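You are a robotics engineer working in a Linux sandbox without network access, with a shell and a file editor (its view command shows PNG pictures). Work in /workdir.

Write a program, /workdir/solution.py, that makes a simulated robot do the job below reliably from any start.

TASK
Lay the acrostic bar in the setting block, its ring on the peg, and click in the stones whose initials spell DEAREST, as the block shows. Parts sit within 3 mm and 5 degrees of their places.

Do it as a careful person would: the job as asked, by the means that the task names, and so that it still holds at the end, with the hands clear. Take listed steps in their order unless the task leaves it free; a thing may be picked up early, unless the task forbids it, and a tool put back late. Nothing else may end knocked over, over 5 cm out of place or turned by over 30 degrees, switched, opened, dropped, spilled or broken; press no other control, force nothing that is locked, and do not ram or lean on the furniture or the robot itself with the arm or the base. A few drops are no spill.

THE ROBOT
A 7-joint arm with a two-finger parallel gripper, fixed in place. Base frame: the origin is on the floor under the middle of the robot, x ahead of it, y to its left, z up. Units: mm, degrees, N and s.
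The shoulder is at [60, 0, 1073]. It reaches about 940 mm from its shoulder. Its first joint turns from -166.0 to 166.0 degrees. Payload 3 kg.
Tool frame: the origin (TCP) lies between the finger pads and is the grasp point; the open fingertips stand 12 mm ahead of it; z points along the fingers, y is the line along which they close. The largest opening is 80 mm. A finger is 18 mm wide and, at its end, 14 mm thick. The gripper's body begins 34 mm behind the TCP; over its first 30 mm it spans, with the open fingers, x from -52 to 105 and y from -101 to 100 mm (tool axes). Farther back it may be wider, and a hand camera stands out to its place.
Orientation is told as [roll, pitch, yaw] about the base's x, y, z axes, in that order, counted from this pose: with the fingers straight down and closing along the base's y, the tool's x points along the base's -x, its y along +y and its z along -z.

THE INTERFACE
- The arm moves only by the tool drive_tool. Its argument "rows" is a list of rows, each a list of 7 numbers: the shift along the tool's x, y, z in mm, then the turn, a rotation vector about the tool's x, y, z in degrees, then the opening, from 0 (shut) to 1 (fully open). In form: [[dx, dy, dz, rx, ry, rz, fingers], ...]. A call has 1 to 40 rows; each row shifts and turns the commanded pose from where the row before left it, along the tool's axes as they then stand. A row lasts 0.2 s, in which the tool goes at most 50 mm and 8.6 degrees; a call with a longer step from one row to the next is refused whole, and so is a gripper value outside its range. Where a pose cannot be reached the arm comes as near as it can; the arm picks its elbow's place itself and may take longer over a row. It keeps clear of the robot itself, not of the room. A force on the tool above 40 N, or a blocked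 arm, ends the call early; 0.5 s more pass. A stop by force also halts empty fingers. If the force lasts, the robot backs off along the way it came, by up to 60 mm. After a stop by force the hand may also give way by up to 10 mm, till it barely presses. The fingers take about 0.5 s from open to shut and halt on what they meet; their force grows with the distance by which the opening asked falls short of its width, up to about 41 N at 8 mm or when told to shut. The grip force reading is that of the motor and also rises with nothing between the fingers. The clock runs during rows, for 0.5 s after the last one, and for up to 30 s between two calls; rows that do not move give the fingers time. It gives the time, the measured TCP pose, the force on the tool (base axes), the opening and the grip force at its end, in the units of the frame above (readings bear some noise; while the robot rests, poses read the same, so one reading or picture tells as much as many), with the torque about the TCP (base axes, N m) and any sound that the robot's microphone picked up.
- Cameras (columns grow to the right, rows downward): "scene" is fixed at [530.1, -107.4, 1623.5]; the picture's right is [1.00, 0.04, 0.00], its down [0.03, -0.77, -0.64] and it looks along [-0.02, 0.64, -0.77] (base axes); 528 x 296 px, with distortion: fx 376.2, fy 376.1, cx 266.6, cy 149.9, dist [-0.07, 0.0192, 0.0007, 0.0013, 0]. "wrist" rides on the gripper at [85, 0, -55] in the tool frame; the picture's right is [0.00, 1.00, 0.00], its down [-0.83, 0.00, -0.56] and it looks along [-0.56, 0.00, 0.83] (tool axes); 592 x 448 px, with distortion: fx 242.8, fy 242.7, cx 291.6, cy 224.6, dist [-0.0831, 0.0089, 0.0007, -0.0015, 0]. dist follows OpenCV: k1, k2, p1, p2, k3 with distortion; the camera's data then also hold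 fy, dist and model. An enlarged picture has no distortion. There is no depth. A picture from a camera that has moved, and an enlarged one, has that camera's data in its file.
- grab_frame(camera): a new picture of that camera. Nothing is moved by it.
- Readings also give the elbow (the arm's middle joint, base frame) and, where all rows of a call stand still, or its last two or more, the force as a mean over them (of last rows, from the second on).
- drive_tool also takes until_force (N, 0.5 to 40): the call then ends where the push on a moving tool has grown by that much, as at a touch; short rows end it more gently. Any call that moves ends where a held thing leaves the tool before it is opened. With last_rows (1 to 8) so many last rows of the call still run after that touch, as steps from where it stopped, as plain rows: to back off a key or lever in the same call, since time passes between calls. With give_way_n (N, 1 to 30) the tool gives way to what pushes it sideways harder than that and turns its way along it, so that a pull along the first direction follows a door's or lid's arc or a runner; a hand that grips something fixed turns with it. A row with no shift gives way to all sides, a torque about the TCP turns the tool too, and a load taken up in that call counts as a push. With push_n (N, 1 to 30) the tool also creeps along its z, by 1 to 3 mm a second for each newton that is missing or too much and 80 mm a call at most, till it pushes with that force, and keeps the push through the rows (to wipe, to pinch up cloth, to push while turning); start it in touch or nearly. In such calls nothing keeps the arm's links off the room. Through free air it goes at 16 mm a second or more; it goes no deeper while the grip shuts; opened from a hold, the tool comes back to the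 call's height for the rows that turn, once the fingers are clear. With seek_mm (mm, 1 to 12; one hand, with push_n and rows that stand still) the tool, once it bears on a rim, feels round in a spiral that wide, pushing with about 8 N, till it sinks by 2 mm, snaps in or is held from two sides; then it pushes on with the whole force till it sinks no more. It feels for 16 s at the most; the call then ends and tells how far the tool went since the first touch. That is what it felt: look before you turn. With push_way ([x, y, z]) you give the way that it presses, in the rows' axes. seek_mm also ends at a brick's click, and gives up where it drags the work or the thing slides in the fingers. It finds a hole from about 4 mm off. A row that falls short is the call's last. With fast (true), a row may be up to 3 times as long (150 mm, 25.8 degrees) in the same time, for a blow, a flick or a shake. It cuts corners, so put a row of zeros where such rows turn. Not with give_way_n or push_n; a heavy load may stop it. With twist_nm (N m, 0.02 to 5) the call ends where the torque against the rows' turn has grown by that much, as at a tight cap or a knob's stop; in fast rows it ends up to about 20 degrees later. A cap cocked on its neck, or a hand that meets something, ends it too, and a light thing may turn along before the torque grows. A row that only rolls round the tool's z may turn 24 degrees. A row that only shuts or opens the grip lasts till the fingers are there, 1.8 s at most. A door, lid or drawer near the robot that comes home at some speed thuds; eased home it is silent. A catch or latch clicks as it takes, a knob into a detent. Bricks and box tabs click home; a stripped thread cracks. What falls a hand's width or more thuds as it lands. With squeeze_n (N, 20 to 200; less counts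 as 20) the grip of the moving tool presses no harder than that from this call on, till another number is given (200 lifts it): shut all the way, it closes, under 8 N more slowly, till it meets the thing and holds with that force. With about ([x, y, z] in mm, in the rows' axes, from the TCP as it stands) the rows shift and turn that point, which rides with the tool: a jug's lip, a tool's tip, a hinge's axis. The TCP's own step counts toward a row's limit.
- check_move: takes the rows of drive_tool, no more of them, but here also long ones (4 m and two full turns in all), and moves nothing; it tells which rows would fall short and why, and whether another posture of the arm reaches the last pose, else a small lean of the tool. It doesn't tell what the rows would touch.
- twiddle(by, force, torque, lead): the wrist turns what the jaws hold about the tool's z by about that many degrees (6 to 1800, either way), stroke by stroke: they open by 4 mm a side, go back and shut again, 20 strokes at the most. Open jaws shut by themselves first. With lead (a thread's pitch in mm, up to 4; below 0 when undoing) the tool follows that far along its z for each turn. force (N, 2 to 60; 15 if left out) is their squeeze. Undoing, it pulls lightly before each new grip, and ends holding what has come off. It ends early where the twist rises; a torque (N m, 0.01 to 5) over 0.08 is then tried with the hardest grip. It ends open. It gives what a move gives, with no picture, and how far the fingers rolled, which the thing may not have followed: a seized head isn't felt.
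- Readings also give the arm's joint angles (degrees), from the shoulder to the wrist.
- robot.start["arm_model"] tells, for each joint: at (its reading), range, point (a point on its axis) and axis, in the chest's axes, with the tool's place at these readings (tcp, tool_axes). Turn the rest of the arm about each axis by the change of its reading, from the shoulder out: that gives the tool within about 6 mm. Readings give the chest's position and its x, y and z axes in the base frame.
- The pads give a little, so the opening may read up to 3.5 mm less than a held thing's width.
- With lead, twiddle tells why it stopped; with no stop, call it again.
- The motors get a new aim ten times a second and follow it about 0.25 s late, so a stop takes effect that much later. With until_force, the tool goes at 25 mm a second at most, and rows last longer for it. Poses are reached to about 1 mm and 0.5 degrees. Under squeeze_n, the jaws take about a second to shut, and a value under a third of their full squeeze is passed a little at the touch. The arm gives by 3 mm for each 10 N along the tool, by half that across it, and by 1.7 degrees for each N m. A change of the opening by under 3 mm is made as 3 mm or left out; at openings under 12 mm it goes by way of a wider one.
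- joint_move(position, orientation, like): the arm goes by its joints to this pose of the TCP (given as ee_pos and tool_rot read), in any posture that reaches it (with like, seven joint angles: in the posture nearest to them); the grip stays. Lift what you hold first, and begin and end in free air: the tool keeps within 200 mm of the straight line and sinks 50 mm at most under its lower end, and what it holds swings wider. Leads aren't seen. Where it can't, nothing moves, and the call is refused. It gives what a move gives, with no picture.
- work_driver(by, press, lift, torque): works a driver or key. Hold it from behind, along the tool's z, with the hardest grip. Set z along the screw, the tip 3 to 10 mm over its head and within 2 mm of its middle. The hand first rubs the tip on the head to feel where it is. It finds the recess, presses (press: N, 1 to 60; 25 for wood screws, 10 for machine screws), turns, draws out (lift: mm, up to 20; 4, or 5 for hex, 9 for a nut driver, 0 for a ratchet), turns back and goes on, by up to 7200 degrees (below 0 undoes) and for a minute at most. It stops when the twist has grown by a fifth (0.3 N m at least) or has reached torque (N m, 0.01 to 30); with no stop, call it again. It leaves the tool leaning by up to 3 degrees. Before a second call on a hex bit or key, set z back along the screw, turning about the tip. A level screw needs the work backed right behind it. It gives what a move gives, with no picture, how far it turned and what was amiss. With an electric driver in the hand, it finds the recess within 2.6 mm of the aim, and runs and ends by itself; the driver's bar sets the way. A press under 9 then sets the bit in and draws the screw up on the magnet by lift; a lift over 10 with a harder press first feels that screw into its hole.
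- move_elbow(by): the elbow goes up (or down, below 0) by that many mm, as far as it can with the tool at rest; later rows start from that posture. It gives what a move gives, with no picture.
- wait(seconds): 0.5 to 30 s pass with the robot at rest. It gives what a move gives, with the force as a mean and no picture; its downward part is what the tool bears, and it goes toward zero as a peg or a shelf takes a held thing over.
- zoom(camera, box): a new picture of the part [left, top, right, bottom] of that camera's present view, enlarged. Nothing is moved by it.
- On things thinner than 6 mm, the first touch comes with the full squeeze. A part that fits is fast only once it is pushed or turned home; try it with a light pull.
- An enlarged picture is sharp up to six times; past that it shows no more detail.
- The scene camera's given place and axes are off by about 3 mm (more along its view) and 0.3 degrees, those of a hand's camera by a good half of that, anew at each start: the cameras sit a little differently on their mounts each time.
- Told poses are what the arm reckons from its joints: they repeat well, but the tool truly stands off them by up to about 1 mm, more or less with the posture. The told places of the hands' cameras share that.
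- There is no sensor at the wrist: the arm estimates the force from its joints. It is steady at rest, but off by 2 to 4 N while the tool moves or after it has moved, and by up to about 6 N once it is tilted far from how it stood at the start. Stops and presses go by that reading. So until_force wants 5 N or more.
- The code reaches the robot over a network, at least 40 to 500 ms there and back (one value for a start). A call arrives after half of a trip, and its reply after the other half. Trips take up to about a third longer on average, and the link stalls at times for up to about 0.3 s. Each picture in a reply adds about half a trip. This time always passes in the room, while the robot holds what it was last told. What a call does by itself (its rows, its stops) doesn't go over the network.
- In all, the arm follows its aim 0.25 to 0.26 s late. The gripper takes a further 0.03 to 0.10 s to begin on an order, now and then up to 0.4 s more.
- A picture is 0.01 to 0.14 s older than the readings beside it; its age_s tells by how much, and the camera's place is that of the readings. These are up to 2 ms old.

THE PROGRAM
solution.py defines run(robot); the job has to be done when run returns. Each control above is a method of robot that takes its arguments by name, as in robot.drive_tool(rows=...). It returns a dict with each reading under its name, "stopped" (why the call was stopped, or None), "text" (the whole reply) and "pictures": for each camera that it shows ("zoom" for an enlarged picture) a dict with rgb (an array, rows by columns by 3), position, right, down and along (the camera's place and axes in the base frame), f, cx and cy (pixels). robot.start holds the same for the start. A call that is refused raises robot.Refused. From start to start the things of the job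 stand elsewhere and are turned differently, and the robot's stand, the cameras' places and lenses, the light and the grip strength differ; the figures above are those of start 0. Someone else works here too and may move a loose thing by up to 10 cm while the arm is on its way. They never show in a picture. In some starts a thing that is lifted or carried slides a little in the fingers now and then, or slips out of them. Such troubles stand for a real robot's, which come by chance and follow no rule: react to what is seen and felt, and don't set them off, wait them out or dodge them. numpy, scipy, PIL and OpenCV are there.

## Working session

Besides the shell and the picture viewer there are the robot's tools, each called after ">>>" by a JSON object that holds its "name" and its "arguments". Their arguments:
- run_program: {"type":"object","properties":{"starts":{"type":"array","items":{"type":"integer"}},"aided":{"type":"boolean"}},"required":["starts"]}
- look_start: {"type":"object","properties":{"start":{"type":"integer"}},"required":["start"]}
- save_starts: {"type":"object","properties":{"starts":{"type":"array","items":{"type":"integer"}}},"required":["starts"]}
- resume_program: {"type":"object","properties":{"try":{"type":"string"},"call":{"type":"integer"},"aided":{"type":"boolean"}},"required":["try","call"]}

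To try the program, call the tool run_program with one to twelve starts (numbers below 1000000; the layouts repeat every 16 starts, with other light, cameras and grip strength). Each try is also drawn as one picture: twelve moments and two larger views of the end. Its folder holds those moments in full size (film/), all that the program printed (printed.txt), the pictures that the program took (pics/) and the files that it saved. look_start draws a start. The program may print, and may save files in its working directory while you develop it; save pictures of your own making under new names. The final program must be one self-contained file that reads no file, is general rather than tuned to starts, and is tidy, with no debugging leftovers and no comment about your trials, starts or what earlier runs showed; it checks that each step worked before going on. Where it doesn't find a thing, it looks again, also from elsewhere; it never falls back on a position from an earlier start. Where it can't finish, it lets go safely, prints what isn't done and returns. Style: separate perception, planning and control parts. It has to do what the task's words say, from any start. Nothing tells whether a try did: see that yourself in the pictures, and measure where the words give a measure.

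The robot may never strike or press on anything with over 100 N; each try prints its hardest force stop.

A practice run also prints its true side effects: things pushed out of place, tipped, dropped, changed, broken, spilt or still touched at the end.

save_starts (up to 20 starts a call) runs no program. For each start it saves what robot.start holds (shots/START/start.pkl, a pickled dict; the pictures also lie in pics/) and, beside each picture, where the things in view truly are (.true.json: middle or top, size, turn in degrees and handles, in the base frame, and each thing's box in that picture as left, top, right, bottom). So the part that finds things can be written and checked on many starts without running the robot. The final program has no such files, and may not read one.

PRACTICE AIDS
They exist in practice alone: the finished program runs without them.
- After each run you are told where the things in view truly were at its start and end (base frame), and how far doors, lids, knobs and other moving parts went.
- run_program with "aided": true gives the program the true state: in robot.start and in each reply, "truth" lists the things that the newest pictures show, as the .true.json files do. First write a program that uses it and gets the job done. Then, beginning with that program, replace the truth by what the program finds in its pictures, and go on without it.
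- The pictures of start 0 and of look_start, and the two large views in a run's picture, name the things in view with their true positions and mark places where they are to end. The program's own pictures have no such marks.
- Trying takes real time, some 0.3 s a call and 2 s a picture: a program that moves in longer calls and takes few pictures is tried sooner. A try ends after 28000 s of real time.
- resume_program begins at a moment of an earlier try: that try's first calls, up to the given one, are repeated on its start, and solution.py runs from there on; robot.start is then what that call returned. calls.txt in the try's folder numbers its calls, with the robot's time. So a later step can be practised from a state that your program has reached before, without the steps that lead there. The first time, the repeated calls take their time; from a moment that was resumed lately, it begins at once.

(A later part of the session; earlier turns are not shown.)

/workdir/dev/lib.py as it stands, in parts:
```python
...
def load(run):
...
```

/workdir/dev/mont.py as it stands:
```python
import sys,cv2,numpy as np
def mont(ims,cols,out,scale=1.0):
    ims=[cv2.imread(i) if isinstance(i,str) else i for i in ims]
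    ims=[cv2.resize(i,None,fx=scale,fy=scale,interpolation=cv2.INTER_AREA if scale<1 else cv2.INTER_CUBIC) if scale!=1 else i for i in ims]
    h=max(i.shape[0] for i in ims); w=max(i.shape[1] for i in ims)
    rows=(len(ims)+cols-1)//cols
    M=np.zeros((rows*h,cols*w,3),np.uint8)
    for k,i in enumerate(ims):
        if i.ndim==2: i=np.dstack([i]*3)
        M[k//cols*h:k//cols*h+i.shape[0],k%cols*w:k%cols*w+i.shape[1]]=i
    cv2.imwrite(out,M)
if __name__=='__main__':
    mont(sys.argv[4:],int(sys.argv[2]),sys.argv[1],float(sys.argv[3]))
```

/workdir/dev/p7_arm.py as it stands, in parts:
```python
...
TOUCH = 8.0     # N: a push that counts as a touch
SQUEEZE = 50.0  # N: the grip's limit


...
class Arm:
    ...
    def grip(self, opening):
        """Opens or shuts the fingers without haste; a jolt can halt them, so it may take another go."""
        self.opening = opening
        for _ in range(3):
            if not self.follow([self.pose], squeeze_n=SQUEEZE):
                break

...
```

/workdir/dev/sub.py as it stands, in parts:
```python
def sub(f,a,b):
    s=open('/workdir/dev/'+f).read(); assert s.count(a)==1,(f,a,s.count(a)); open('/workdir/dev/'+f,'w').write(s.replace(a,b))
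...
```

```bash
cd /workdir/dev; cat p3_block.py p4_things.py; cat devtail.py tail_drop1.py
```

```text
# ======================================================================
# Perception: colours, the setting block, the hand camera's mount
# ======================================================================

# Direction of each colour in the plane of redness and yellowness.
HUES = {"ruby": -8.0, "coral": 30.0, "topaz": 78.0, "emerald": 155.0, "sapphire": -112.0, "amethyst": -56.0}


def hue_and_chroma(features):
    redness, yellowness = features[..., 1], features[..., 2]
    return np.degrees(np.arctan2(yellowness, redness)), np.hypot(redness, yellowness)


def blobs(mask, least_area):
    """Centres and areas of the connected parts of a mask."""
    _, _, stats, centres = cv2.connectedComponentsWithStats(mask.astype(np.uint8))
    keep = stats[1:, cv2.CC_STAT_AREA] >= least_area
    return centres[1:][keep], stats[1:, cv2.CC_STAT_AREA][keep]


def find_legend(view):
    """The block's pose from the row of coloured dots on its legend, or None."""
    hue, chroma = hue_and_chroma(view.features)
    below = view.pose.p[2] - 1.0
    spots = {}
    for name in set(WORD[1:]):
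        centres, _ = blobs((chroma > 0.4) & (abs(wrap(hue - HUES[name])) < 24), 6)
        if not len(centres):
            return None
        centres = centres[view.rays(centres)[:, 2] < -0.2]
        spots[name] = view.at_height(centres, below)[:, :2] - view.pose.p[:2]
    if min(map(len, spots.values())) == 0:
        return None
    best, least = None, 1.5
    for first, second in itertools.permutations(spots["emerald"], 2):
        depth = 3 * PITCH / np.linalg.norm(second - first)
        if not 60 < depth < 1500:
            continue
        row = []
        for i, name in enumerate(WORD[1:]):
            gaps = np.linalg.norm(spots[name] - (first + (second - first) * i / 3), axis=1)
            row.append(spots[name][gaps.argmin()])
        row = np.array(row)
        slope, middle = np.polyfit(ROW[1:, 0], row, 1)
        depth = 1 / np.linalg.norm(slope)
        error = np.linalg.norm(row - middle - ROW[1:, :1] * slope, axis=1).max() * depth
        if error < least:
            least, best = error, level_pose(view.pose.p + depth * np.append(middle, -1), bearing(slope))
    return best


def stays_level(weight):
    return lambda pose: weight * pose.axis[:2]


def turned_like(known):
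    """A prior that keeps a fit's z axis and, more loosely, its height."""
    return lambda pose: np.append(200 * (pose.axis - known.axis), 0.5 * (pose.p[2] - known.p[2]))


def placed_like(known):
    """A prior that lets a fit shift a little, mostly level."""
    return lambda pose: np.append(200 * (pose.R - known.R).ravel(), (1.0, 1.0, 3.0) * (pose.p - known.p))


def sight_legend(view):
    """Pixels of the legend's dots in a close view, to a fraction of a pixel, or None."""
    block = find_legend(view)
    if block is None:
        return None
    block, support = fit_edges([view], legend_edges, block, stays_level(30.0), (1.0, 0.6, 0.4, 0.4))
    return (block, view.project(block(ROW[1:]))) if support > 0.5 else None


def calibrate(sightings):
    """The hand camera's true mount and the block's pose, from sightings of the legend.

    Returns them with the remaining misfit in mm.
    """
    _, guess, _ = sightings[0]

    def unpack(x):
        return IDENTITY.nudged(x[:6]), level_pose(guess.p + x[6:9], guess.yaw + x[9])

    def misfit(x):
        mount, block = unpack(x)
        dots = block(ROW[1:])
        errors = [(view.project(dots, view.told @ mount) - pixels) / view.scale(dots)[:, None]
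                  for view, _, pixels in sightings]
        return np.concatenate([np.ravel(errors), 0.15 * x[:3], 1.5 * x[3:6]])

    fit = least_squares(misfit, np.zeros(10), loss="soft_l1", f_scale=0.5)
    return *unpack(fit.x), float(np.sqrt(np.mean(fit.fun[:-6] ** 2)))


# ======================================================================
# Perception: the bar, the stand and the stones
# ======================================================================

def inside(pose, half, points, margin=0.0):
    """Which points lie over a rectangle."""
    return (abs(pose.local(points)[..., :2]) <= np.add(half, margin)).all(-1)


def top_view(views, layer_of, middle, z, ignore=()):
    """Lays the pictures onto a level plane, in cells of 2 mm.

    Returns the mean of layer_of(view) and the cells' places; ignore holds rectangles to blank.
    """
    steps = np.arange(-500.0, 500.0, 2.0)
    x, y = np.meshgrid(middle[0] + steps, middle[1] + steps)
    cells = np.stack([x, y, np.full_like(x, z)], -1)
    total, count = np.zeros(x.shape, np.float32), np.zeros(x.shape, np.float32)
    for view in views:
        pixels = view.project(cells)
        shown = view.holds(pixels)
        total += shown * view.sample(pixels, layer_of(view))
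        count += shown
    for pose, half in ignore:
        total[inside(pose, half, cells, 6.0)] = 0
    return total / np.maximum(count, 1), cells


def best_match(layer, cells, patterns, radius, yaws):
    """Where and at which yaw all of patterns(x, y) agree best with a top view: (agreement, pose)."""
    steps = np.arange(-radius, radius + 1, 2.0)
    offsets = np.stack(np.meshgrid(steps, steps), -1)
    best = (-np.inf, None)
    for yaw in yaws:
        kernels = np.float32(patterns(*np.moveaxis(offsets @ turn("z", yaw)[:2, :2], -1, 0)))
        scores = [cv2.filter2D(layer, -1, kernel, borderType=cv2.BORDER_CONSTANT) for kernel in kernels]
        score = np.prod(np.maximum(scores, 0), axis=0) ** (1 / len(scores))
        if score.max() > best[0]:
            best = float(score.max()), level_pose(cells.reshape(-1, 3)[score.argmax()], yaw)
    return best


def contrast(light, dark):
    return light / light.sum() - dark / dark.sum()


def spot_bar(views, block):
    """The rough middle and direction of the golden bar, or None."""
    def patterns(x, y):
        return [contrast((abs(x) < 92) & (abs(y) < 12),
                         (abs(x) < 112) & (abs(y) < 24) & ((abs(x) > 98) | (abs(y) > 14)))]

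    layer, cells = top_view(views, lambda view: view.gold, block.p, block.p[2] - 2)
    score, pose = best_match(layer, cells, patterns, 116, np.arange(0, 180, 3.0))
    return pose if score > 0.25 else None


def find_bar(view, rough, heights, filled):
    """The bar's pose in a close view, given its rough middle and direction: (pose, support)."""
    def edges(eye):
        return bar_edges(eye, filled)

    guesses = [level_pose((*rough.p[:2], z), rough.yaw + flip + swing).nudged((9.0, 0, 0, 0, pitch, 0))
               for z in heights for flip in (0, 180) for swing in (-3, -1.5, 0, 1.5, 3) for pitch in (-6, 0, 6)]
    slid = slide_to_edges(view, edges, guesses, 16.0)
    return max((fit_edges([view], edges, pose, stays_level(8.0), (2.5, 1.5, 1.0, 0.6, 0.4, 0.4))
                for _, pose in slid[:5]), key=lambda fit: fit[1])


def refit_bar(view, bar, filled, prior=None):
    """The bar's pose in a view, starting from nearly the right one: (pose, support)."""
    return fit_edges([view], lambda eye: bar_edges(eye, filled), bar, prior, (2.0, 1.5, 1.0, 0.6, 0.4, 0.4))


def find_held_bar(view, tool, expected, filled):
    """The pose, in the tool's frame, of the bar between the fingers: (pose, support)."""
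    def between_pads(pose):
        return 100 * (tool.R.T @ pose.R)[1, ::2]

    guesses = [tool @ Pose(np.array([x, 0.0, 0.0]), turn("y", swing)) @ expected
               for x in (0, -3, 3, -6, 6) for swing in (0, -3, 3, -6, 6, -10, 10, -15, 15)]
    slid = slide_to_edges(view, lambda eye: bar_edges(eye, filled), guesses, 2.0)
    pose, support = max((refit_bar(view, guess, filled, between_pads) for _, guess in slid[:4]),
                        key=lambda fit: fit[1])
    return tool.inverse() @ pose, support


def lies_in_bed(bar, block):
    """Whether the bar lies flat between the block's guides with its ring on the peg."""
    ends = np.array([RING, (BAR_HALF[0], 0.0, 0.0)])
    off = block.local(bar(ends)) - BAR_ON_BLOCK(ends)
    return bool((abs(off) < (2.4, 2.4, 2.9)).all()) and angle_between(bar.axis, block.axis) < 4.5


def find_stand(views, block, bar):
    """The pose of the dark stone stand with its light name strip, or None."""
    def patterns(x, y):
        along = abs(x) < STAND_HALF[0]
        strip = along & (y > STAND_STRIP[0]) & (y < STAND_STRIP[1])
        wood = along & (y > STAND_STRIP[1] + 1) & (y < STAND_HALF[1])
        behind = along & (y > STAND_HALF[1] + 6) & (y < STAND_HALF[1] + 20)
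        ends = (abs(x) > STAND_HALF[0] + 2) & (abs(x) < STAND_HALF[0] + 14) & (abs(y) < STAND_HALF[1])
        return [contrast(light, wood) for light in (strip, behind, ends)]

    def brightness(view):
        return np.clip(view.features[..., 0] - np.median(view.features[..., 0]), -0.5, 0.2)

    z = block.p[2] - BLOCK_HEIGHT + STAND_HEIGHT
    known = [(block.nudged((*BLOCK_MIDDLE, 0, 0, 0, 0)), BLOCK_HALF), (bar, (105.0, 12.0))]
    layer, cells = top_view(views, brightness, block.p, z, known)
    score, pose = best_match(layer, cells, patterns, 182, np.arange(0, 360, 2.0))
    pose, support = fit_edges(views, stand_edges, pose, lambda p: np.append(200 * p.axis[:2], 10 * (p.p[2] - z)),
                              (4.0, 3.0, 2.0, 1.5, 1.0))
    P('stand', block.local(pose.p), wrap(pose.yaw - block.yaw), score, support)  #D
    return level_pose(pose.p, pose.yaw) if score > 0.12 and support > 0.15 else None


def gem_by_colour(features):
    """The kind of gem with these colours, or None if they are not vivid."""
    hue, chroma = hue_and_chroma(np.median(features, axis=0))
    return min(HUES, key=lambda name: abs(wrap(hue - HUES[name]))) if chroma > 0.35 else None


def spot_stones(view, z, golden, painted):
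    """Golden or vivid patches of a stone's size: a list of (place, likely kind or None).

    golden and painted hold the corners of known things whose gold or colours mean nothing.
    """
    def outside(things):
        mask = np.ones(view.gold.shape, np.uint8)
        for corners in things:
            cv2.fillConvexPoly(mask, cv2.convexHull(np.rint(view.project(corners)).astype(np.int32)), 0)
        return mask > 0

    hue, chroma = hue_and_chroma(view.features)
    gem = (chroma > 0.45) & ((abs(wrap(hue - 60)) > 50) | ((chroma > 0.8) & (hue < 45))) & outside(painted)
    mask = gem | ((view.gold > 0.35) & outside(golden) & outside(painted))
    gap = round(4 * float(view.scale(view.at_height(view.size / 2, z))))
    joined_up = cv2.morphologyEx(mask.astype(np.uint8), cv2.MORPH_CLOSE, np.ones((gap, gap), np.uint8))
    count, labels = cv2.connectedComponents(joined_up)
    found = []
    for label in range(1, count):
        part = (labels == label) & mask
        if part.sum() < 12:
            continue
        middle, sides, _ = cv2.minAreaRect(cv2.findNonZero(part.astype(np.uint8)))
        if not view.holds(np.array(middle), 0.6 * max(sides)) or view.rays(middle)[2] > -0.3:
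            continue
        place = view.at_height(middle, z)
        scale = view.scale(place)
        if 8 * scale < max(sides) < 40 * scale and part.sum() > 12 * scale ** 2:
            coloured = (part & gem).sum() > 25 * scale ** 2
            found.append((place, gem_by_colour(view.features[part & gem]) if coloured else None))
    return found


def stone_at(p, lean, toward):
    return Pose(np.array(p, float), turn("z", toward) @ turn("y", lean))


def metal_look(view, pose):
    """From 0 to 1: how much the cup of a stone at this pose looks like gold, and not like topaz."""
    points = stone_metal(pose.local(view.pose.p))
    if not len(points):
        return 0.0
    pixels = view.project(pose(points))[None]
    topaz = np.clip((view.sample(pixels, view.features)[..., 2] - 0.85) / 0.25, 0, 1)
    return min(1.0, view.sample(pixels, view.gold).mean() / 0.4) * (1.0 - float(topaz.mean()))


def gem_kind(view, pose):
    """The kind of the stone at this pose, or None if too little of its gem shows."""
    points = stone_gem(pose.local(view.pose.p))
    if len(points) < 20:
        return None
    colours = view.sample(view.project(pose(points))[None], view.features)[0]
    shade = np.median(colours[:, 0]) - np.median(view.features[..., 0])
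    return gem_by_colour(colours) or ("diamond" if shade > -0.5 else "jet")


def fit_stone(view, guesses, prior, span):
    """The best of the guessed stone poses, refined: (pose, merit from 0 to 1)."""
    slid = [guess for _, guess in slide_to_edges(view, stone_edges, guesses, span, stone_metal)]
    best_by_lean = {round(guess.lean / 30): guess for guess in reversed(slid[4:])}
    fits = [fit_edges([view], stone_edges, guess, prior) for guess in slid[:4] + list(best_by_lean.values())]
    return max(((pose, support * (0.5 + 0.5 * metal_look(view, pose))) for pose, support in fits),
               key=lambda fit: fit[1])


def find_stone(view, place, grounds, span):
    """The pose of the stone that lies near place on a top at one of these heights: (pose, merit)."""
    def on(ground):
        middle = view.at_height(view.project(place), ground + 8.5)
        guesses = [stone_at((*middle[:2], ground + resting_height(lean)), lean, toward)
                   for lean in RESTING_LEANS for toward in (range(0, 360, 20) if 0 < lean < 180 else (0,))]
        return fit_stone(view, guesses, lambda p: [0.7 * (p.p[2] - ground - resting_height(p.lean))], span)

    return max(map(on, grounds), key=lambda fit: fit[1])


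def find_held_stone(view, tool, expected):
    """The pose, in the tool's frame, of the stone between the fingers: (pose, merit)."""
    def between_pads(pose):
        held = tool.inverse() @ pose
        return np.append((0.4, 2.0, 0.4) * (held.p - expected.p), 60 * held.axis[1])

    guesses = [tool @ Pose(expected.p, turn("y", swing) @ expected.R) for swing in range(-60, 61, 10)]
    unmoved = fit_stone(view, [tool @ expected], between_pads, 1.5)
    moved = fit_stone(view, guesses, between_pads, 7.0)
    pose, merit = moved if moved[1] > unmoved[1] + 0.05 else unmoved
    return tool.inverse() @ pose, merit


def find_set_stone(view, seat):
    """The pose of the stone that should stand at seat: (pose, merit)."""
    return fit_stone(view, [level_pose(seat, 0)], lambda p: 0.5 * (p.p - seat), 2.0)

import pickle, builtins, traceback, time
_out = open('out.txt', 'w')
def P(*a):
    builtins.print(*[np.round(x, 2).tolist() if isinstance(x, np.ndarray) else round(x, 2) if isinstance(x, float) else x for x in a], file=_out, flush=True)
class Recorder:
    def __init__(self, robot):
        global _rec; _rec = self; self._r = robot; self.start = robot.start; self.Refused = robot.Refused; self.n = 0
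        self._f = open('calls.pkl', 'wb'); self._put('start', {}, robot.start); self.truth = robot.start.get('truth')
    def _put(self, name, kw, r):
        r = dict(r); r['pictures'] = {k: dict(v, rgb=cv2.imencode('.png', v['rgb'])[1]) for k, v in r.get('pictures', {}).items()}
        pickle.dump((name, kw, r), self._f); self._f.flush()
    def __getattr__(self, name):
        def call(**kw):
            r = getattr(self._r, name)(**kw); self.n += 1; self._put(name, kw, r)
            if r.get('truth'): self.truth = r['truth']
            if 'ee_pos' in r:
                extra = [l for l in r['text'].split('\n') if not l.startswith(('t:', 'ee_pos', 'tool_rot', 'wrist_force', 'moment', 'width', 'grasp_force', 'joint', 'elbow', 'chest', 'mean force', 'stops so far'))]
                P(' #%d' % self.n, len(kw.get('rows', [])), {k: v for k, v in kw.items() if k != 'rows'} or '', r['ee_pos'], r['tool_rot'], 'w', r['width'], r['grasp_force'], 'F', r['wrist_force'], 't', r['t'], extra or '')
            else:
                P(' #%d' % self.n, name)
            return r
        return call
def TR(p, name='stone'):
    T=[t for t in (_rec.truth or []) if name in t['name'] and 'stand' not in t['name'] and 'rest' not in t['name']]
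    T.sort(key=lambda t:np.linalg.norm(np.array(t['centre'])-p))
    return (T[0]['name'][:5],T[0]['centre'],T[0]['tilt'],T[0]['yaw']) if T else None
PRESET = set()
_fb = Job.find_block
def _find_block(self):
    _fb(self); self.bench.filled |= PRESET; self.clicked |= PRESET
Job.find_block = _find_block

def bar_truth(job):
    job.robot.grab_frame(camera='wrist')
    t=[t for t in _rec.truth if t['name']=='acrostic bar']
    if not t:
        job.robot.grab_frame(camera='scene'); t=[t for t in _rec.truth if t['name']=='acrostic bar']
    return t[0] if t else None
def drop(job, y):
    b=job.bench; arm=job.arm
    job.study_bar(); g=plan_bar_grasp(b)
    if g is None: return False
    held=job.take_bar(g); b.bar=None
    home=job.bar0@held.inverse(); goal=plan_bar_release(b.block,held)
    job.travel(home,held(BAR_POINTS))
    poses=route(arm.pose,goal,0.0,held(BAR_POINTS),b)
    ys=[b.block.local(p(held.p))[1] for p in poses]
    k=int(np.searchsorted(ys,y)); k=min(max(k,1),len(poses)-1)
    f=(y-ys[k-1])/(ys[k]-ys[k-1]+1e-6); off=(poses[k].p-poses[k-1].p)*(f-1)
    poses=[p.shifted(off) for p in poses]
    steps=[a.inverse()@c for a,c in zip([arm.pose]+poses,poses)]
    rows=[[*s.p.tolist(),*Rotation.from_matrix(s.R).as_rotvec(degrees=True).tolist(),0.0 if i<k else 0.36] for i,s in enumerate(steps)]
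    arm._read(job.robot.drive_tool(rows=rows)); arm.opening=80.0
    job.travel(job.viewpoint(b.on_table(0,-15).p,(170,25,200,0)))
    arm.look(b.on_table(0,-15).p,110.0)
    t=bar_truth(job)
    P('DROPPED',y,'rest y',b.block.local(b.rest.p)[:2],t and (np.round(b.block.local(t['centre'])).tolist(),t['tilt'],round(wrap(t['yaw']-b.block.yaw))))
    return True
def run(robot):
    robot=Recorder(robot); job=Job(robot); job.find_block(); job.survey(); job.study_bar(); job.bar0=job.bench.bar
    rng=np.random.default_rng(int(abs(job.bench.block.p[0])*1000)%100000)
    y0=job.bench.block.local(job.bar0.p)[1]
    ys=[rng.uniform(-5,25),rng.uniform(y0+8,-5)]
    for y in ys:
        try:
            if not drop(job,y): break
            job.bench.bar=None; job.survey(); job.study_bar()
            if plan_bar_grasp(job.bench) is None: P('NO GRASP'); break
        except Exception as e: P('ERR',traceback.format_exc()); break
```

```bash
cd /workdir/dev; cat b15.py lib.py mc.py; ls ../runs | tail -30; for r in ../runs/024_*; do echo $r; grep -E 'DROPPED|NO GRASP|ERR|study bar' $r/out.txt | cut -c1-200; done
```

```text
from lib import *
ims=[]
for f in sorted(glob.glob(sys.argv[1])):
    run=f.split('/')[-2]; C=load(run)
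    for n,l in tagged(run,'DROPPED'):
        im=C[n][2]['pictures']['zoom']['rgb'][...,::-1].copy(); cv2.putText(im,run+' '+l.split(']',1)[1],(5,20),0,0.6,(255,255,255),2); ims.append(im[:400])
mont(ims,4,'/workdir/tmp/m.png',0.75)
import pickle,time,glob,os,sys
from mont import mont
for _f in sorted(glob.glob('/workdir/dev/p[0-6]*.py')): exec(open(_f).read())
def load(run):
    d='/workdir/runs/'+run; out=[]
    with open(d+'/calls.pkl','rb') as f:
        while True:
            try: n,kw,r=pickle.load(f)
            except EOFError: break
            for v in r.get('pictures',{}).values(): v['rgb']=cv2.imdecode(v['rgb'],1)
            out.append((n,kw,r))
    return out
def draw(v,pose,edges,k=2,half=110,centre=None):
    P,T=edges(pose.local(v.pose.p)); uv=v.project(pose(P)); c=(v.project(pose.p) if centre is None else centre).astype(int)
    im=cv2.resize(cv2.getRectSubPix(v.rgb,(2*half+1,2*half+1),(float(c[0]),float(c[1]))),None,fx=k,fy=k,interpolation=cv2.INTER_CUBIC)
    for p in uv: cv2.circle(im,tuple(int(q) for q in np.round((p-c+half+0.5)*k-0.5)),1,(0,255,255),-1)
    return im[:,:,::-1]
import re,ast
def session(run):
    """calls, mount, block for a recorded job run"""
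    C=load(run); S=[]
    for n,kw,r in C[:24]:
        if n=='zoom' and kw['camera']=='wrist' and len(S)<7:
            v=View(r['pictures']['zoom']); s=sight_legend(v)
            if s: S.append((v,*s))
    M,B,e=calibrate(S); return C,M,B
def tagged(run,tag):
    """(call number of the last zoom, line) for log lines starting with tag"""
    out=[];last=None
    for l in open('/workdir/runs/'+run+'/out.txt'):
        m=re.match(r' #(\d+) zoom',l)
        if m: last=int(m.group(1))
        elif l.startswith(tag): out.append((last,l.strip()))
    return out
def vec(l,k=0): return np.array(ast.literal_eval(re.findall(r'\[[^\[\]]*\]',l)[k]))
def toolpose(C,i):
    while 'ee_pos' not in C[i][2]: i-=1
    r=C[i][2]; ro,ti,he=r['tool_rot']; return Pose(np.array(r['ee_pos'],float),tool_axes(he,ti,ro))
def P(*a): print(*[np.round(x, 2).tolist() if isinstance(x, np.ndarray) else round(x, 2) if isinstance(x, float) else x for x in a])
from lib import *
def bench_from(run):
    L=open('/workdir/runs/'+run+'/out.txt').read().split('\n')
    c=[l for l in L if l.startswith('calib')][0]; B=level_pose(vec(c,1),float(c.split(']')[-1].split()[0]))
    b=Bench(B); s=[l for l in L if l.startswith('stand')][0]; b.stand=level_pose(B(vec(s)),B.yaw)
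    s=[l for l in L if l.startswith('study bar')][0]; yaw=float(s.split(']')[1].split()[0])
    b.rest=level_pose((*vec(s)[:2],b.table+11),yaw).nudged((9,0,0,0,0,0)); b.bar=B@BAR_ON_BLOCK
    return b
if __name__=='__main__':
    rng=np.random.default_rng(1); ims=[]
    for run in sys.argv[1:]:
        b=bench_from(run); b.filled={0,1,2}; im=np.full((520,720,3),255,np.uint8); pl=StonePlanner(b,3); n=bad=0
        px=lambda p:(int(b.block.local(p)[0]+360),int(320-b.block.local(p)[1]))
        for pr in b.fixtures(): cv2.polylines(im,[np.array([px(pr.pose((sx*pr.half[0],sy*pr.half[1],0))) for sx,sy in ((1,1),(1,-1),(-1,-1),(-1,1))])],True,(0,0,0))
        t=time.time()
        while n<260:
            p=b.block((rng.uniform(-300,300),rng.uniform(-180,220),0)) if n%2 else b.block((rng.uniform(-130,130),rng.uniform(-160,80),0))
            lean=rng.choice([0,42,42,42,90,90,132,180]); g=b.table
            for pr in b.fixtures():
                if pr.beside(p)<0: g=pr.pose.p[2]
            if inside(b.bar,BAR_HALF,p): g=b.bar.p[2]
            pose=stone_at((*p[:2],g+resting_height(lean)),lean,rng.uniform(0,360))
            pts=pose(STONE_POINTS)
            if any(((pr.beside(pts)<0)&(pts[:,2]<pr.pose.p[2]-0.3)).any() for pr in b.prisms()): continue
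            st=Stone(pose,'ruby',True); b.stones=[st]; gr=pl.grasp(st,True); n+=1; bad+=gr is None
            col=(0,0,255) if gr is None else (0,160,0) if gr.opening<25 else (255,120,0)
            cv2.circle(im,px(pose.p),5,col,-1 if gr is None else 1); cv2.line(im,px(pose.p),px(pose((0,0,12))),col,1)
        print(run,n,bad,time.time()-t); cv2.putText(im,run,(5,20),0,0.6,(0,0,0)); ims.append(im)
    mont(ims,2,'/workdir/tmp/m.png',1.0)
020_start236
020_start237
020_start238
020_start239
020_start240
020_start241
020_start242
020_start243
021_start238
022_start239
023_start244
023_start245
023_start246
023_start247
023_start248
023_start249
023_start250
023_start251
023_start252
023_start253
023_start254
023_start255
024_start0
024_start1
024_start10
024_start14
024_start4
024_start5
024_start6
024_start9
../runs/024_start0
study bar [558.89, 489.23, 773.98] -43.93 1.01 0.73 ('acros', [558.0, 490.0, 774.0], 0, -44.0)
study bar [558.97, 489.44, 773.98] -43.91 1.19 0.77 ('acros', [558.0, 490.0, 774.0], 0, -44.0)
DROPPED 10.75 rest y [6.93, -64.0] ([-3.0, -2.0, 2.0], 0, 0)
study bar [601.9, 533.38, 781.08] -44.7 0.37 0.8 ('acros', [602.0, 534.0, 781.0], 0, -45.0)
study bar [602.11, 533.36, 781.16] -44.64 0.37 0.8 ('acros', [602.0, 534.0, 781.0], 0, -45.0)
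DROPPED -24.88 rest y [6.93, -64.0] ([-3.0, -37.0, -16.0], 0, 1)
study bar [577.93, 508.67, 763.07] -43.86 0.18 0.82 ('acros', [578.0, 509.0, 763.0], 0, -44.0)
NO GRASP
../runs/024_start1
study bar [554.67, 510.73, 774.04] -45.66 0.14 0.74 ('acros', [555.0, 511.0, 774.0], 0, -46.0)
study bar [555.28, 510.8, 773.62] -45.53 0.21 0.76 ('acros', [555.0, 511.0, 774.0], 0, -46.0)
DROPPED 9.46 rest y [-10.47, -52.39] ([-10.0, 0.0, 2.0], 0, 0)
study bar [598.97, 541.2, 781.0] -44.91 0.24 0.85 ('acros', [599.0, 541.0, 781.0], 0, -45.0)
study bar [599.14, 541.21, 781.02] -44.9 0.24 0.82 ('acros', [599.0, 541.0, 781.0], 0, -45.0)
DROPPED -36.09 rest y [-10.47, -52.39] ([-18.0, -25.0, -8.0], 128, 0)
study bar [590.51, 525.29, 787.34] -45.76 9.09 0.4 ('acros', [575.0, 529.0, 771.0], 128, -45.0)
../runs/024_start10
study bar [524.3, 380.06, 775.14] -45.9 0.52 0.81 ('acros', [524.0, 381.0, 774.0], 0, -46.0)
study bar [524.44, 380.13, 775.07] -45.68 0.35 0.78 ('acros', [524.0, 381.0, 774.0], 0, -46.0)
DROPPED 4.26 rest y [60.33, -65.6] ([17.0, -5.0, 1.0], 0, 0)
study bar [542.9, 446.14, 782.12] -45.06 0.42 0.81 ('acros', [543.0, 447.0, 781.0], 0, -45.0)
study bar [542.92, 446.09, 782.15] -45.05 0.6 0.8 ('acros', [543.0, 447.0, 781.0], 0, -45.0)
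DROPPED -41.6 rest y [60.33, -65.6] ([42.0, -34.0, -17.0], 0, -1)
study bar [540.11, 408.24, 764.18] -46.22 0.93 0.79 ('acros', [540.0, 409.0, 763.0], 0, -46.0)
NO GRASP
../runs/024_start14
study bar [482.55, 505.07, 773.8] -45.68 0.84 0.75 ('acros', [482.0, 505.0, 774.0], 0, -46.0)
study bar [482.72, 504.92, 773.91] -45.71 0.69 0.78 ('acros', [482.0, 505.0, 774.0], 0, -46.0)
DROPPED 16.58 rest y [-8.18, -57.35] ([-8.0, 5.0, 4.0], 11, 1)
study bar [533.97, 542.29, 783.61] -44.51 10.24 0.74 ('acros', [533.0, 543.0, 783.0], 11, -44.0)
study bar [534.17, 542.24, 783.47] -44.38 10.24 0.75 ('acros', [533.0, 543.0, 783.0], 11, -44.0)
DROPPED -28.47 rest y [-8.18, -57.35] ([-15.0, -46.0, -16.0], 0, 3)
study bar [492.81, 510.65, 763.07] -42.04 0.8 0.75 ('acros', [492.0, 511.0, 763.0], 0, -42.0)
NO GRASP
../runs/024_start4
study bar [377.62, 535.71, 774.16] -43.99 0.36 0.75 ('acros', [377.0, 536.0, 774.0], 0, -44.0)
study bar [377.66, 535.9, 773.99] -44.02 0.81 0.75 ('acros', [377.0, 536.0, 774.0], 0, -44.0)
DROPPED 6.85 rest y [-53.55, -59.77] ([-62.0, -60.0, 27.0], 0, 1)
study bar [400.62, 527.09, 764.23] -44.49 1.49 0.48 ('acros', [378.0, 536.0, 806.0], 0, -44.0)
NO GRASP
../runs/024_start5
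study bar [539.99, 387.59, 774.57] -43.92 0.61 0.8 ('acros', [540.0, 388.0, 774.0], 0, -44.0)
study bar [540.19, 387.95, 774.57] -43.87 0.47 0.81 ('acros', [540.0, 388.0, 774.0], 0, -44.0)
DROPPED 14.66 rest y [16.51, -49.23] ([1.0, 0.0, 2.0], 0, 0)
study bar [570.79, 426.95, 781.79] -44.95 0.3 0.84 ('acros', [571.0, 427.0, 781.0], 0, -45.0)
study bar [570.77, 426.95, 781.75] -44.88 0.39 0.83 ('acros', [571.0, 427.0, 781.0], 0, -45.0)
DROPPED -12.47 rest y [16.51, -49.23] ([9.0, -49.0, 27.0], 0, 1)
study bar [546.01, 397.91, 762.95] -43.51 0.2 0.56 ('acros', [541.0, 387.0, 806.0], 0, -44.0)
NO GRASP
../runs/024_start6
study bar [602.94, 434.25, 773.46] -43.39 0.21 0.79 ('acros', [603.0, 434.0, 774.0], 0, -43.0)
study bar [602.98, 433.93, 773.53] -43.37 0.23 0.77 ('acros', [603.0, 434.0, 774.0], 0, -43.0)
DROPPED -1.94 rest y [-22.55, -71.81] ([-17.0, -13.0, 3.0], 0, 0)
study bar [655.21, 465.54, 780.69] -44.63 0.25 0.79 ('acros', [655.0, 466.0, 781.0], 0, -45.0)
study bar [655.1, 465.33, 780.59] -44.66 0.13 0.77 ('acros', [655.0, 466.0, 781.0], 0, -45.0)
DROPPED -10.01 rest y [-22.55, -71.81] ([-33.0, -72.0, 28.0], 0, 1)
study bar [643.05, 428.66, 764.05] 137.68 1.02 0.52 ('acros', [602.0, 435.0, 806.0], 0, -44.0)
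NO GRASP
../runs/024_start9
study bar [550.23, 504.8, 773.92] -36.53 0.07 0.79 ('acros', [550.0, 505.0, 774.0], 0, -37.0)
study bar [550.2, 504.69, 773.69] -36.39 0.22 0.78 ('acros', [550.0, 505.0, 774.0], 0, -37.0)
DROPPED 13.15 rest y [-9.94, -57.85] ([-9.0, 4.0, 4.0], 10, 1)
study bar [602.46, 542.1, 783.02] -44.21 9.61 0.72 ('acros', [602.0, 542.0, 783.0], 10, -44.0)
study bar [602.21, 542.14, 783.09] -44.3 9.74 0.75 ('acros', [602.0, 542.0, 783.0], 10, -44.0)
DROPPED -14.44 rest y [-9.94, -57.85] ([-14.0, -34.0, -16.0], 0, 1)
study bar [572.37, 518.9, 762.71] -43.71 0.25 0.82 ('acros', [572.0, 519.0, 763.0], 0, -44.0)
NO GRASP
```

```bash
cd /workdir/dev; python3 b15.py '../runs/024_*/calls.pkl' ; python3 - <<'E'
from lib import *
C=load('024_start4')
for i,(n,kw,r) in enumerate(C):
    if n=='drive_tool' and i>30: print(i,len(kw['rows']),{k:v for k,v in kw.items() if k!='rows'},r['ee_pos'],r['width'],r['stopped'],[round(x[-1],2) for x in kw['rows']][-3:])
    elif i>30: print(i,n)
    if i>48: break
print([ (t['name'],t.get('size')) for t in C[1][2]['truth']] if 'truth' in C[1][2] else C[0][2]['truth'])
E
```

```text
31 zoom
32 zoom
33 11 {} [351.8, 506.7, 854.7] 79.9 None [1.0, 1.0, 1.0]
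34 zoom
35 2 {} [358.6, 504.1, 854.7] 79.9 None [1.0, 1.0]
36 zoom
37 14 {} [373.9, 539.6, 815.6] 35.9 None [0.45, 0.45, 0.45]
38 zoom
39 4 {'until_force': 8.0} [373.6, 540.2, 799.0] 35.9 None [0.45, 0.45, 0.45]
40 3 {'until_force': 8.0} [373.3, 540.1, 792.6] 35.9 None [0.45, 0.45, 0.45]
41 5 {'until_force': 8.0} [373.6, 541.2, 784.7] 35.9 None [0.45, 0.45, 0.45]
42 2 {'squeeze_n': 50.0} [373.6, 541.2, 784.7] 23.5 None [0.0, 0.0]
43 6 {} [373.4, 540.5, 816.5] 23.5 None [0.0, 0.0, 0.0]
44 10 {} [436.0, 553.6, 817.2] 0.0 stopped in row 7: the held thing left the tool; the commanded pose is now the measured one [0.36, 0.36, 0.36]
45 18 {} [438.3, 508.5, 872.6] 79.9 None [1.0, 1.0, 1.0]
46 zoom
47 grab_frame
48 9 {} [280.2, 709.8, 959.8] 79.9 None [1.0, 1.0, 1.0]
49 zoom
[('acrostic bar', [190.0, 24.0, 6.0]), ('sapphire stone', [15.0, 15.0, 17.0]), ('emerald stone', [15.0, 15.0, 17.0]), ('ruby stone', [15.0, 15.0, 17.0]), ('topaz stone', [15.0, 15.0, 17.0]), ('diamond stone', [15.0, 15.0, 17.0]), ('emerald stone', [15.0, 15.0, 17.0]), ('amethyst stone', [15.0, 15.0, 17.0]), ('coral stone', [15.0, 15.0, 17.0])]
```

View /workdir/tmp/m.png

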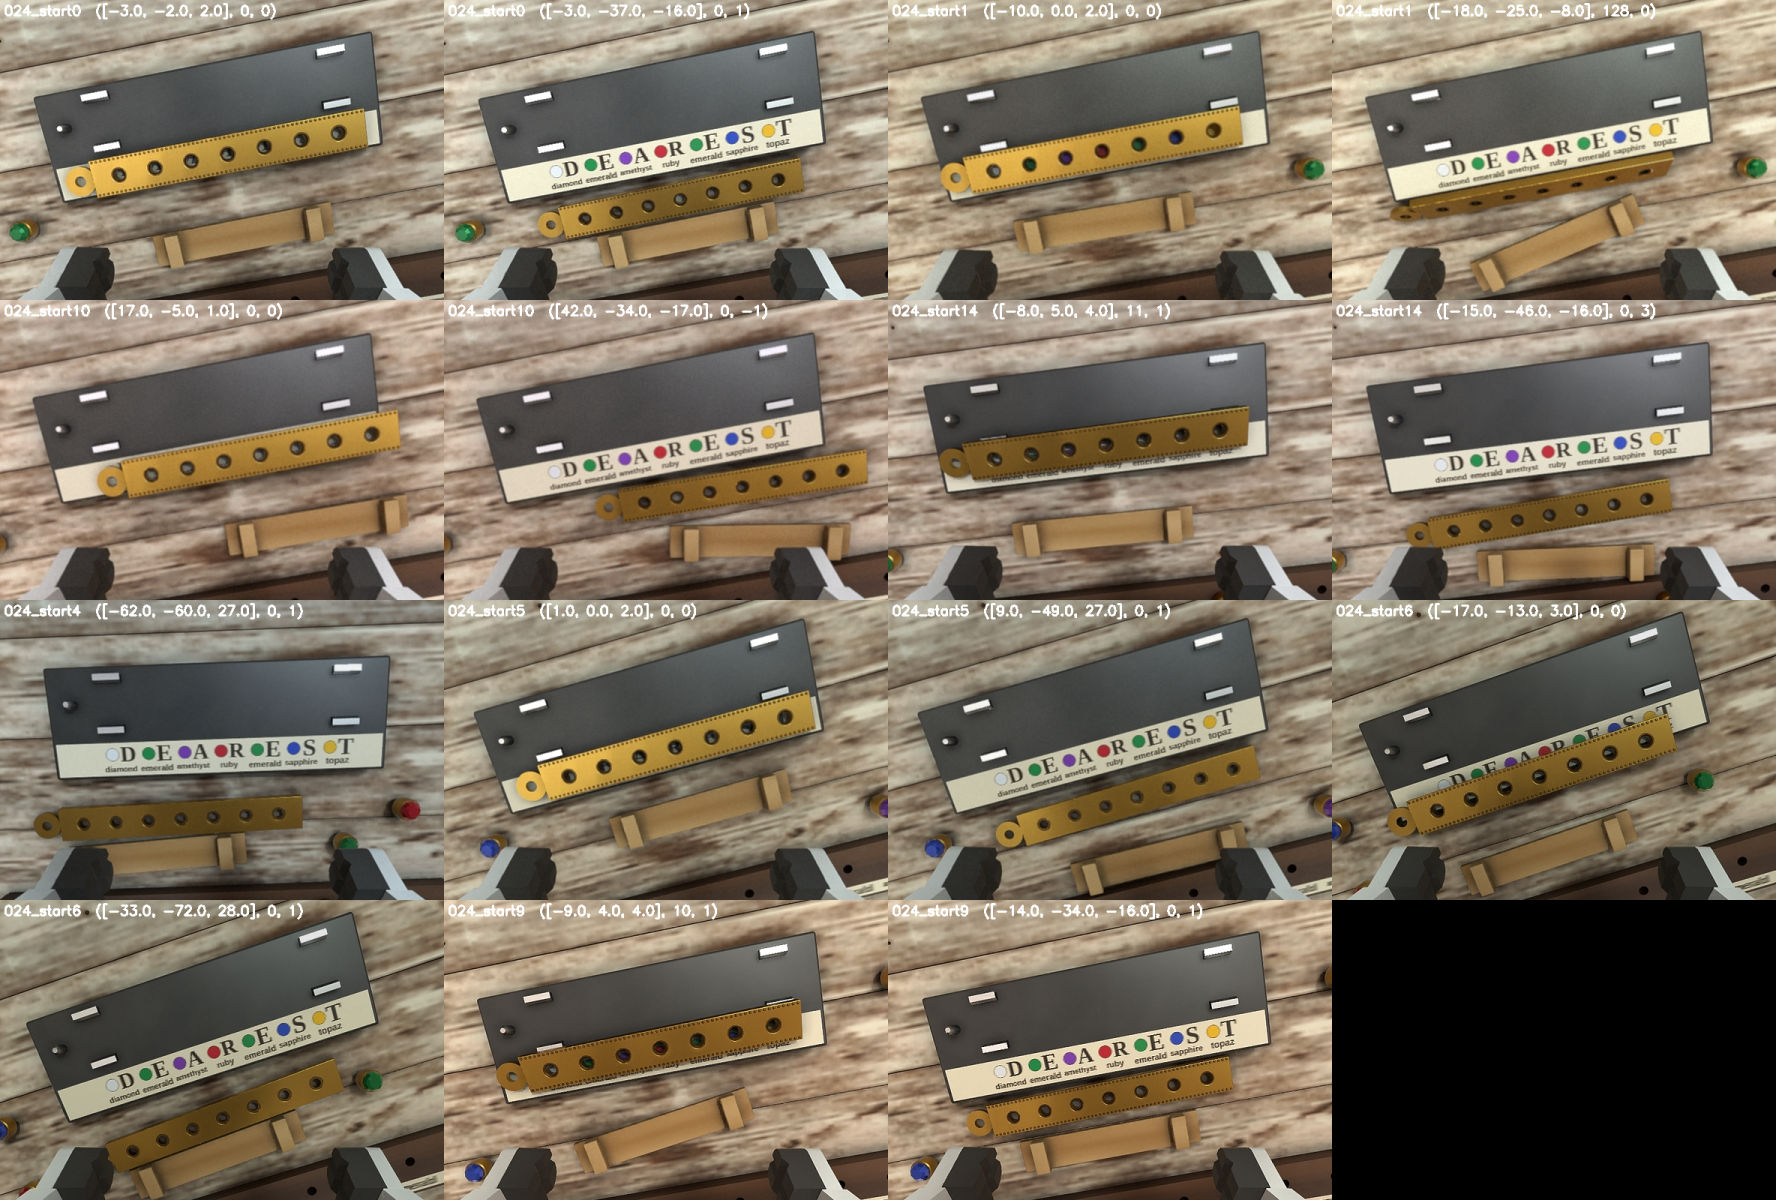

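```bash
cd /workdir/dev; cp p*.py bak/; cat sub.py; python3 - <<'E'
from sub import *
sub('p7_arm.py','''SQUEEZE = 50.0  # N: the grip's limit
''','')
sub('p7_arm.py','''        """Opens or shuts the fingers without haste; a jolt can halt them, so it may take another go."""''','''        """Opens or shuts the fingers; a jolt can halt them, so it may take another go."""''')
sub('p7_arm.py',', squeeze_n=SQUEEZE','')
E
diff bak/p7_arm.py p7_arm.py; grep -n "def grip" -A8 bak/*.py | head -40; grep -n -B2 -A6 "stopped" ../runs/023_start253/out.txt | cut -c1-260 | head -60
```

```text
def sub(f,a,b):
    s=open('/workdir/dev/'+f).read(); assert s.count(a)==1,(f,a,s.count(a)); open('/workdir/dev/'+f,'w').write(s.replace(a,b))
def between(f,a,b,new):
    s=open('/workdir/dev/'+f).read(); i=s.index(a); j=s.index(b,i) if b else len(s); open('/workdir/dev/'+f,'w').write(s[:i]+new+s[j:])
7d6
< SQUEEZE = 50.0  # N: the grip's limit
94c93
<         """Opens or shuts the fingers without haste; a jolt can halt them, so it may take another go."""
---
>         """Opens or shuts the fingers; a jolt can halt them, so it may take another go."""
97c96
<             if not self.follow([self.pose], squeeze_n=SQUEEZE):
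---
>             if not self.follow([self.pose]):
bak/p7_arm.py:93:    def grip(self, opening):
bak/p7_arm.py-94-        """Opens or shuts the fingers without haste; a jolt can halt them, so it may take another go."""
bak/p7_arm.py-95-        self.opening = opening
bak/p7_arm.py-96-        for _ in range(3):
bak/p7_arm.py-97-            if not self.follow([self.pose], squeeze_n=SQUEEZE):
bak/p7_arm.py-98-                break
bak/p7_arm.py-99-
bak/p7_arm.py-100-    def look(self, points, margin):
bak/p7_arm.py-101-        """An enlarged picture of these points and margin around them."""
48-bar held [11.22, -0.24, 6.98] [10.95, 0.36, 7.08] [0.01, 0.14, 0.06] 0.65
49- #42 3 {'until_force': 8.0} [535.2, 579.3, 800.0] [-0.1, -0.1, -44.4] w 23.7 38.0 F [0.2, -1.9, -1.7] t 60.5 
50: #43 23 {'until_force': 8.0} [535.1, 579.2, 791.2] [0.3, 0.3, -44.7] w 23.7 38.4 F [-1.4, -0.9, 1.4] t 63.1 ["stopped in row 9: the force on the tool changed by as much as was asked; the commanded pose now lies on the row's line, as far along as the tool go
51-bar release [-44.8, -0.05, 0.01] 664.23 -0.13 [0.06, -0.14, -0.13]
52- #44 2  [535.1, 579.3, 791.2] [0.0, -0.1, -44.7] w 28.5 0.0 F [-0.5, -0.9, -0.2] t 64.3 
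53- #45 5  [535.0, 579.1, 814.6] [0.0, -0.1, -44.7] w 28.5 0.0 F [0.2, -1.2, -3.2] t 66.0 
54- #46 14  [519.0, 579.2, 869.1] [0.2, -0.4, 44.9] w 79.8 0.0 F [0.2, -0.3, -1.6] t 69.5 
55- #47 zoom
56-bed view 0.86 [0.76, 0.1, -0.24]
--
85-bar local [-0.11, -0.11, 0.0] 0.37 [165.24, 5.0, 0.0] 671.64
86- #67 3 {'until_force': 8.0} [477.0, 636.2, 804.8] [0.1, 5.0, 165.0] w 13.8 37.8 F [-0.4, -1.3, 0.8] t 106.9 
87: #68 12 {'until_force': 8.0} [478.0, 636.5, 799.3] [0.1, 5.0, 165.0] w 13.8 37.8 F [-2.3, -0.9, 0.9] t 109.1 ["stopped in row 8: the force on the tool changed by as much as was asked; the commanded pose now lies on the row's line, as far along as the tool g
88-entered [-0.05, 0.19, 1.38]
89: #69 22 {'until_force': 16.0} [477.9, 636.6, 799.3] [-0.2, 5.1, 164.9] w 13.8 37.8 F [0.5, 0.1, 0.9] t 112.0 ["stopped in row 11: the force on the tool changed by as much as was asked; the commanded pose now lies on the row's line, as far along as the tool 
90- #70 2  [478.0, 636.1, 798.8] [0.0, 4.7, 165.0] w 18.9 0.1 F [0.3, -0.5, -0.9] t 113.0 
91- #71 5  [477.5, 635.7, 823.1] [0.0, 4.7, 164.9] w 18.9 0.1 F [0.6, -0.9, -2.7] t 114.7 
92- #72 zoom
93-set? [-0.49, 0.16, 0.62] 0.14 0.61 None
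94- #73 2  [484.2, 635.2, 817.5] [0.2, 10.4, 165.7] w 0.0 29.2 F [1.0, 0.0, -0.4] t 116.2 
95- #74 8 {'until_force': 8.0} [484.3, 635.9, 810.9] [-0.2, 9.7, 165.1] w 0.0 30.3 F [1.0, -1.2, 6.4] t 118.5 
96: #75 29 {'until_force': 24.0} [483.6, 635.8, 809.9] [-0.5, 9.5, 165.2] w 0.0 29.6 F [-0.3, -3.4, 4.5] t 122.2 ['heard: snap', "stopped in row 15: the force on the tool changed by as much as was asked; the commanded pose now lies on the row's line, as far al
97- #76 5  [483.8, 636.1, 832.8] [0.0, 9.8, 165.3] w 0.0 29.1 F [0.6, -1.9, -2.6] t 124.1 
98-=== slot 1
99- #77 9  [608.2, 396.0, 831.6] [-0.2, 11.8, 175.5] w 60.0 0.1 F [0.3, 0.7, -1.5] t 126.5 
100- #78 zoom
101-measure [611.41, 396.85, 769.15] 0.07 87.64 0.77 emerald None
102- #79 4  [674.5, 426.6, 833.1] [-0.1, 12.2, 174.5] w 60.0 0.1 F [0.0, -2.2, -1.4] t 128.5 
--
110- #84 3 {'until_force': 8.0} [678.1, 428.3, 789.1] [0.2, 4.9, 150.3] w 23.0 0.0 F [0.2, -2.1, -0.5] t 135.1 
111- #85 6 {'until_force': 8.0} [678.3, 428.5, 779.0] [0.2, 4.9, 150.2] w 23.0 0.0 F [0.7, -2.0, 0.7] t 137.2 
112: #86 2  [677.6, 427.7, 779.1] [-0.2, 4.9, 149.8] w 23.5 0.1 F [0.0, -2.5, -0.6] t 138.1 ['stopped in row 1: the force on the tool passed its limit at 40 N (the readings are from after the stop); the commanded pose is now the measured one']
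113- #87 29  [494.2, 620.8, 822.6] [-0.2, 5.0, 153.1] w 13.3 38.2 F [0.2, -0.4, -1.0] t 144.7 
114- #88 4 {'until_force': 8.0} [494.3, 620.3, 810.0] [-0.2, 5.0, 153.1] w 13.3 37.9 F [-0.7, 0.1, -1.8] t 146.1 
115- #89 zoom
116-held [1.0, -0.01, 11.33] [0.23, 0.0, 9.8] 4.18 0.46
117-bar local [-0.03, -0.03, -0.01] 0.36 [153.24, 5.0, 0.0] 670.52
118- #90 2 {'until_force': 8.0} [493.1, 621.8, 806.8] [0.5, 4.9, 153.7] w 13.3 37.8 F [-0.3, 0.5, 0.1] t 147.7 
119: #91 12 {'until_force': 8.0} [493.0, 621.3, 802.5] [0.5, 4.9, 153.7] w 13.6 38.0 F [-0.7, -0.9, 2.3] t 149.3 ["stopped in row 5: the force on the tool changed by as much as was asked; the commanded pose now lies on the row's line, as far along as the tool 
120-entered [-0.14, 0.25, 2.97]
121: #92 22 {'until_force': 16.0} [492.9, 620.9, 801.2] [0.4, 5.0, 153.6] w 13.6 38.2 F [-0.9, -1.0, 2.8] t 152.3 ['heard: snap', "stopped in row 12: the force on the tool changed by as much as was asked; the commanded pose now lies on the row's line, as far a
122- #93 2  [492.9, 620.8, 800.8] [0.4, 5.0, 153.6] w 18.4 0.0 F [-0.1, -0.4, 0.3] t 153.6 
123- #94 5  [492.7, 620.9, 825.2] [0.4, 5.0, 153.6] w 18.4 0.0 F [0.3, -1.6, -2.1] t 155.2 
124- #95 zoom
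125-set? [-0.63, -0.19, 0.15] 0.3 0.61 None
126-=== slot 2
127- #96 7  [607.8, 455.7, 831.8] [-0.1, 12.0, 179.3] w 60.5 0.0 F [-0.8, -1.3, -1.0] t 157.7 
--
142-bar local [-0.12, -0.06, 0.0] 0.33 [153.24, 5.0, 0.0] 666.1
143- #107 2 {'until_force': 8.0} [509.1, 604.1, 806.2] [0.1, 4.7, 153.3] w 13.6 37.7 F [-0.6, -0.9, -0.4] t 175.1 
144: #108 12 {'until_force': 8.0} [509.7, 604.5, 800.1] [0.1, 4.7, 153.3] w 13.6 38.8 F [0.0, -0.8, 2.2] t 177.0 ["stopped in row 6: the force on the tool changed by as much as was asked; the commanded pose now lies on the row's line, as far along as the tool 
145-entered [0.15, 0.19, 1.29]
146: #109 22 {'until_force': 16.0} [509.7, 604.8, 800.1] [-0.3, 5.0, 152.8] w 13.6 38.4 F [0.7, -0.9, 2.2] t 180.0 ["stopped in row 12: the force on the tool changed by as much as was asked; the commanded pose now lies on the row's line, as far along as the to
147- #110 2  [509.9, 604.5, 799.3] [0.4, 4.9, 152.9] w 18.4 0.0 F [-0.3, -1.2, -1.3] t 181.2 
148- #111 5  [509.4, 604.4, 823.1] [0.4, 4.9, 152.9] w 18.4 0.1 F [-0.2, -0.2, -2.3] t 182.9 
149- #112 zoom
150-set? [-0.33, 0.48, 0.7] 0.26 0.63 None
151- #113 4  [516.1, 602.4, 818.6] [-0.3, 10.0, 162.6] w 0.0 26.2 F [-0.8, -1.0, 0.0] t 184.9 
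152- #114 2 {'until_force': 8.0} [516.1, 602.7, 816.5] [0.2, 10.2, 162.1] w 0.0 26.1 F [0.3, 0.1, -0.3] t 185.9 
153: #115 8 {'until_force': 8.0} [516.0, 602.6, 811.1] [-0.3, 9.9, 162.0] w 0.0 25.5 F [-0.2, -2.3, 0.8] t 187.8 ["stopped in row 6: the force on the tool changed by as much as was asked; the commanded pose now lies on the row's line, as far along as the tool 
```

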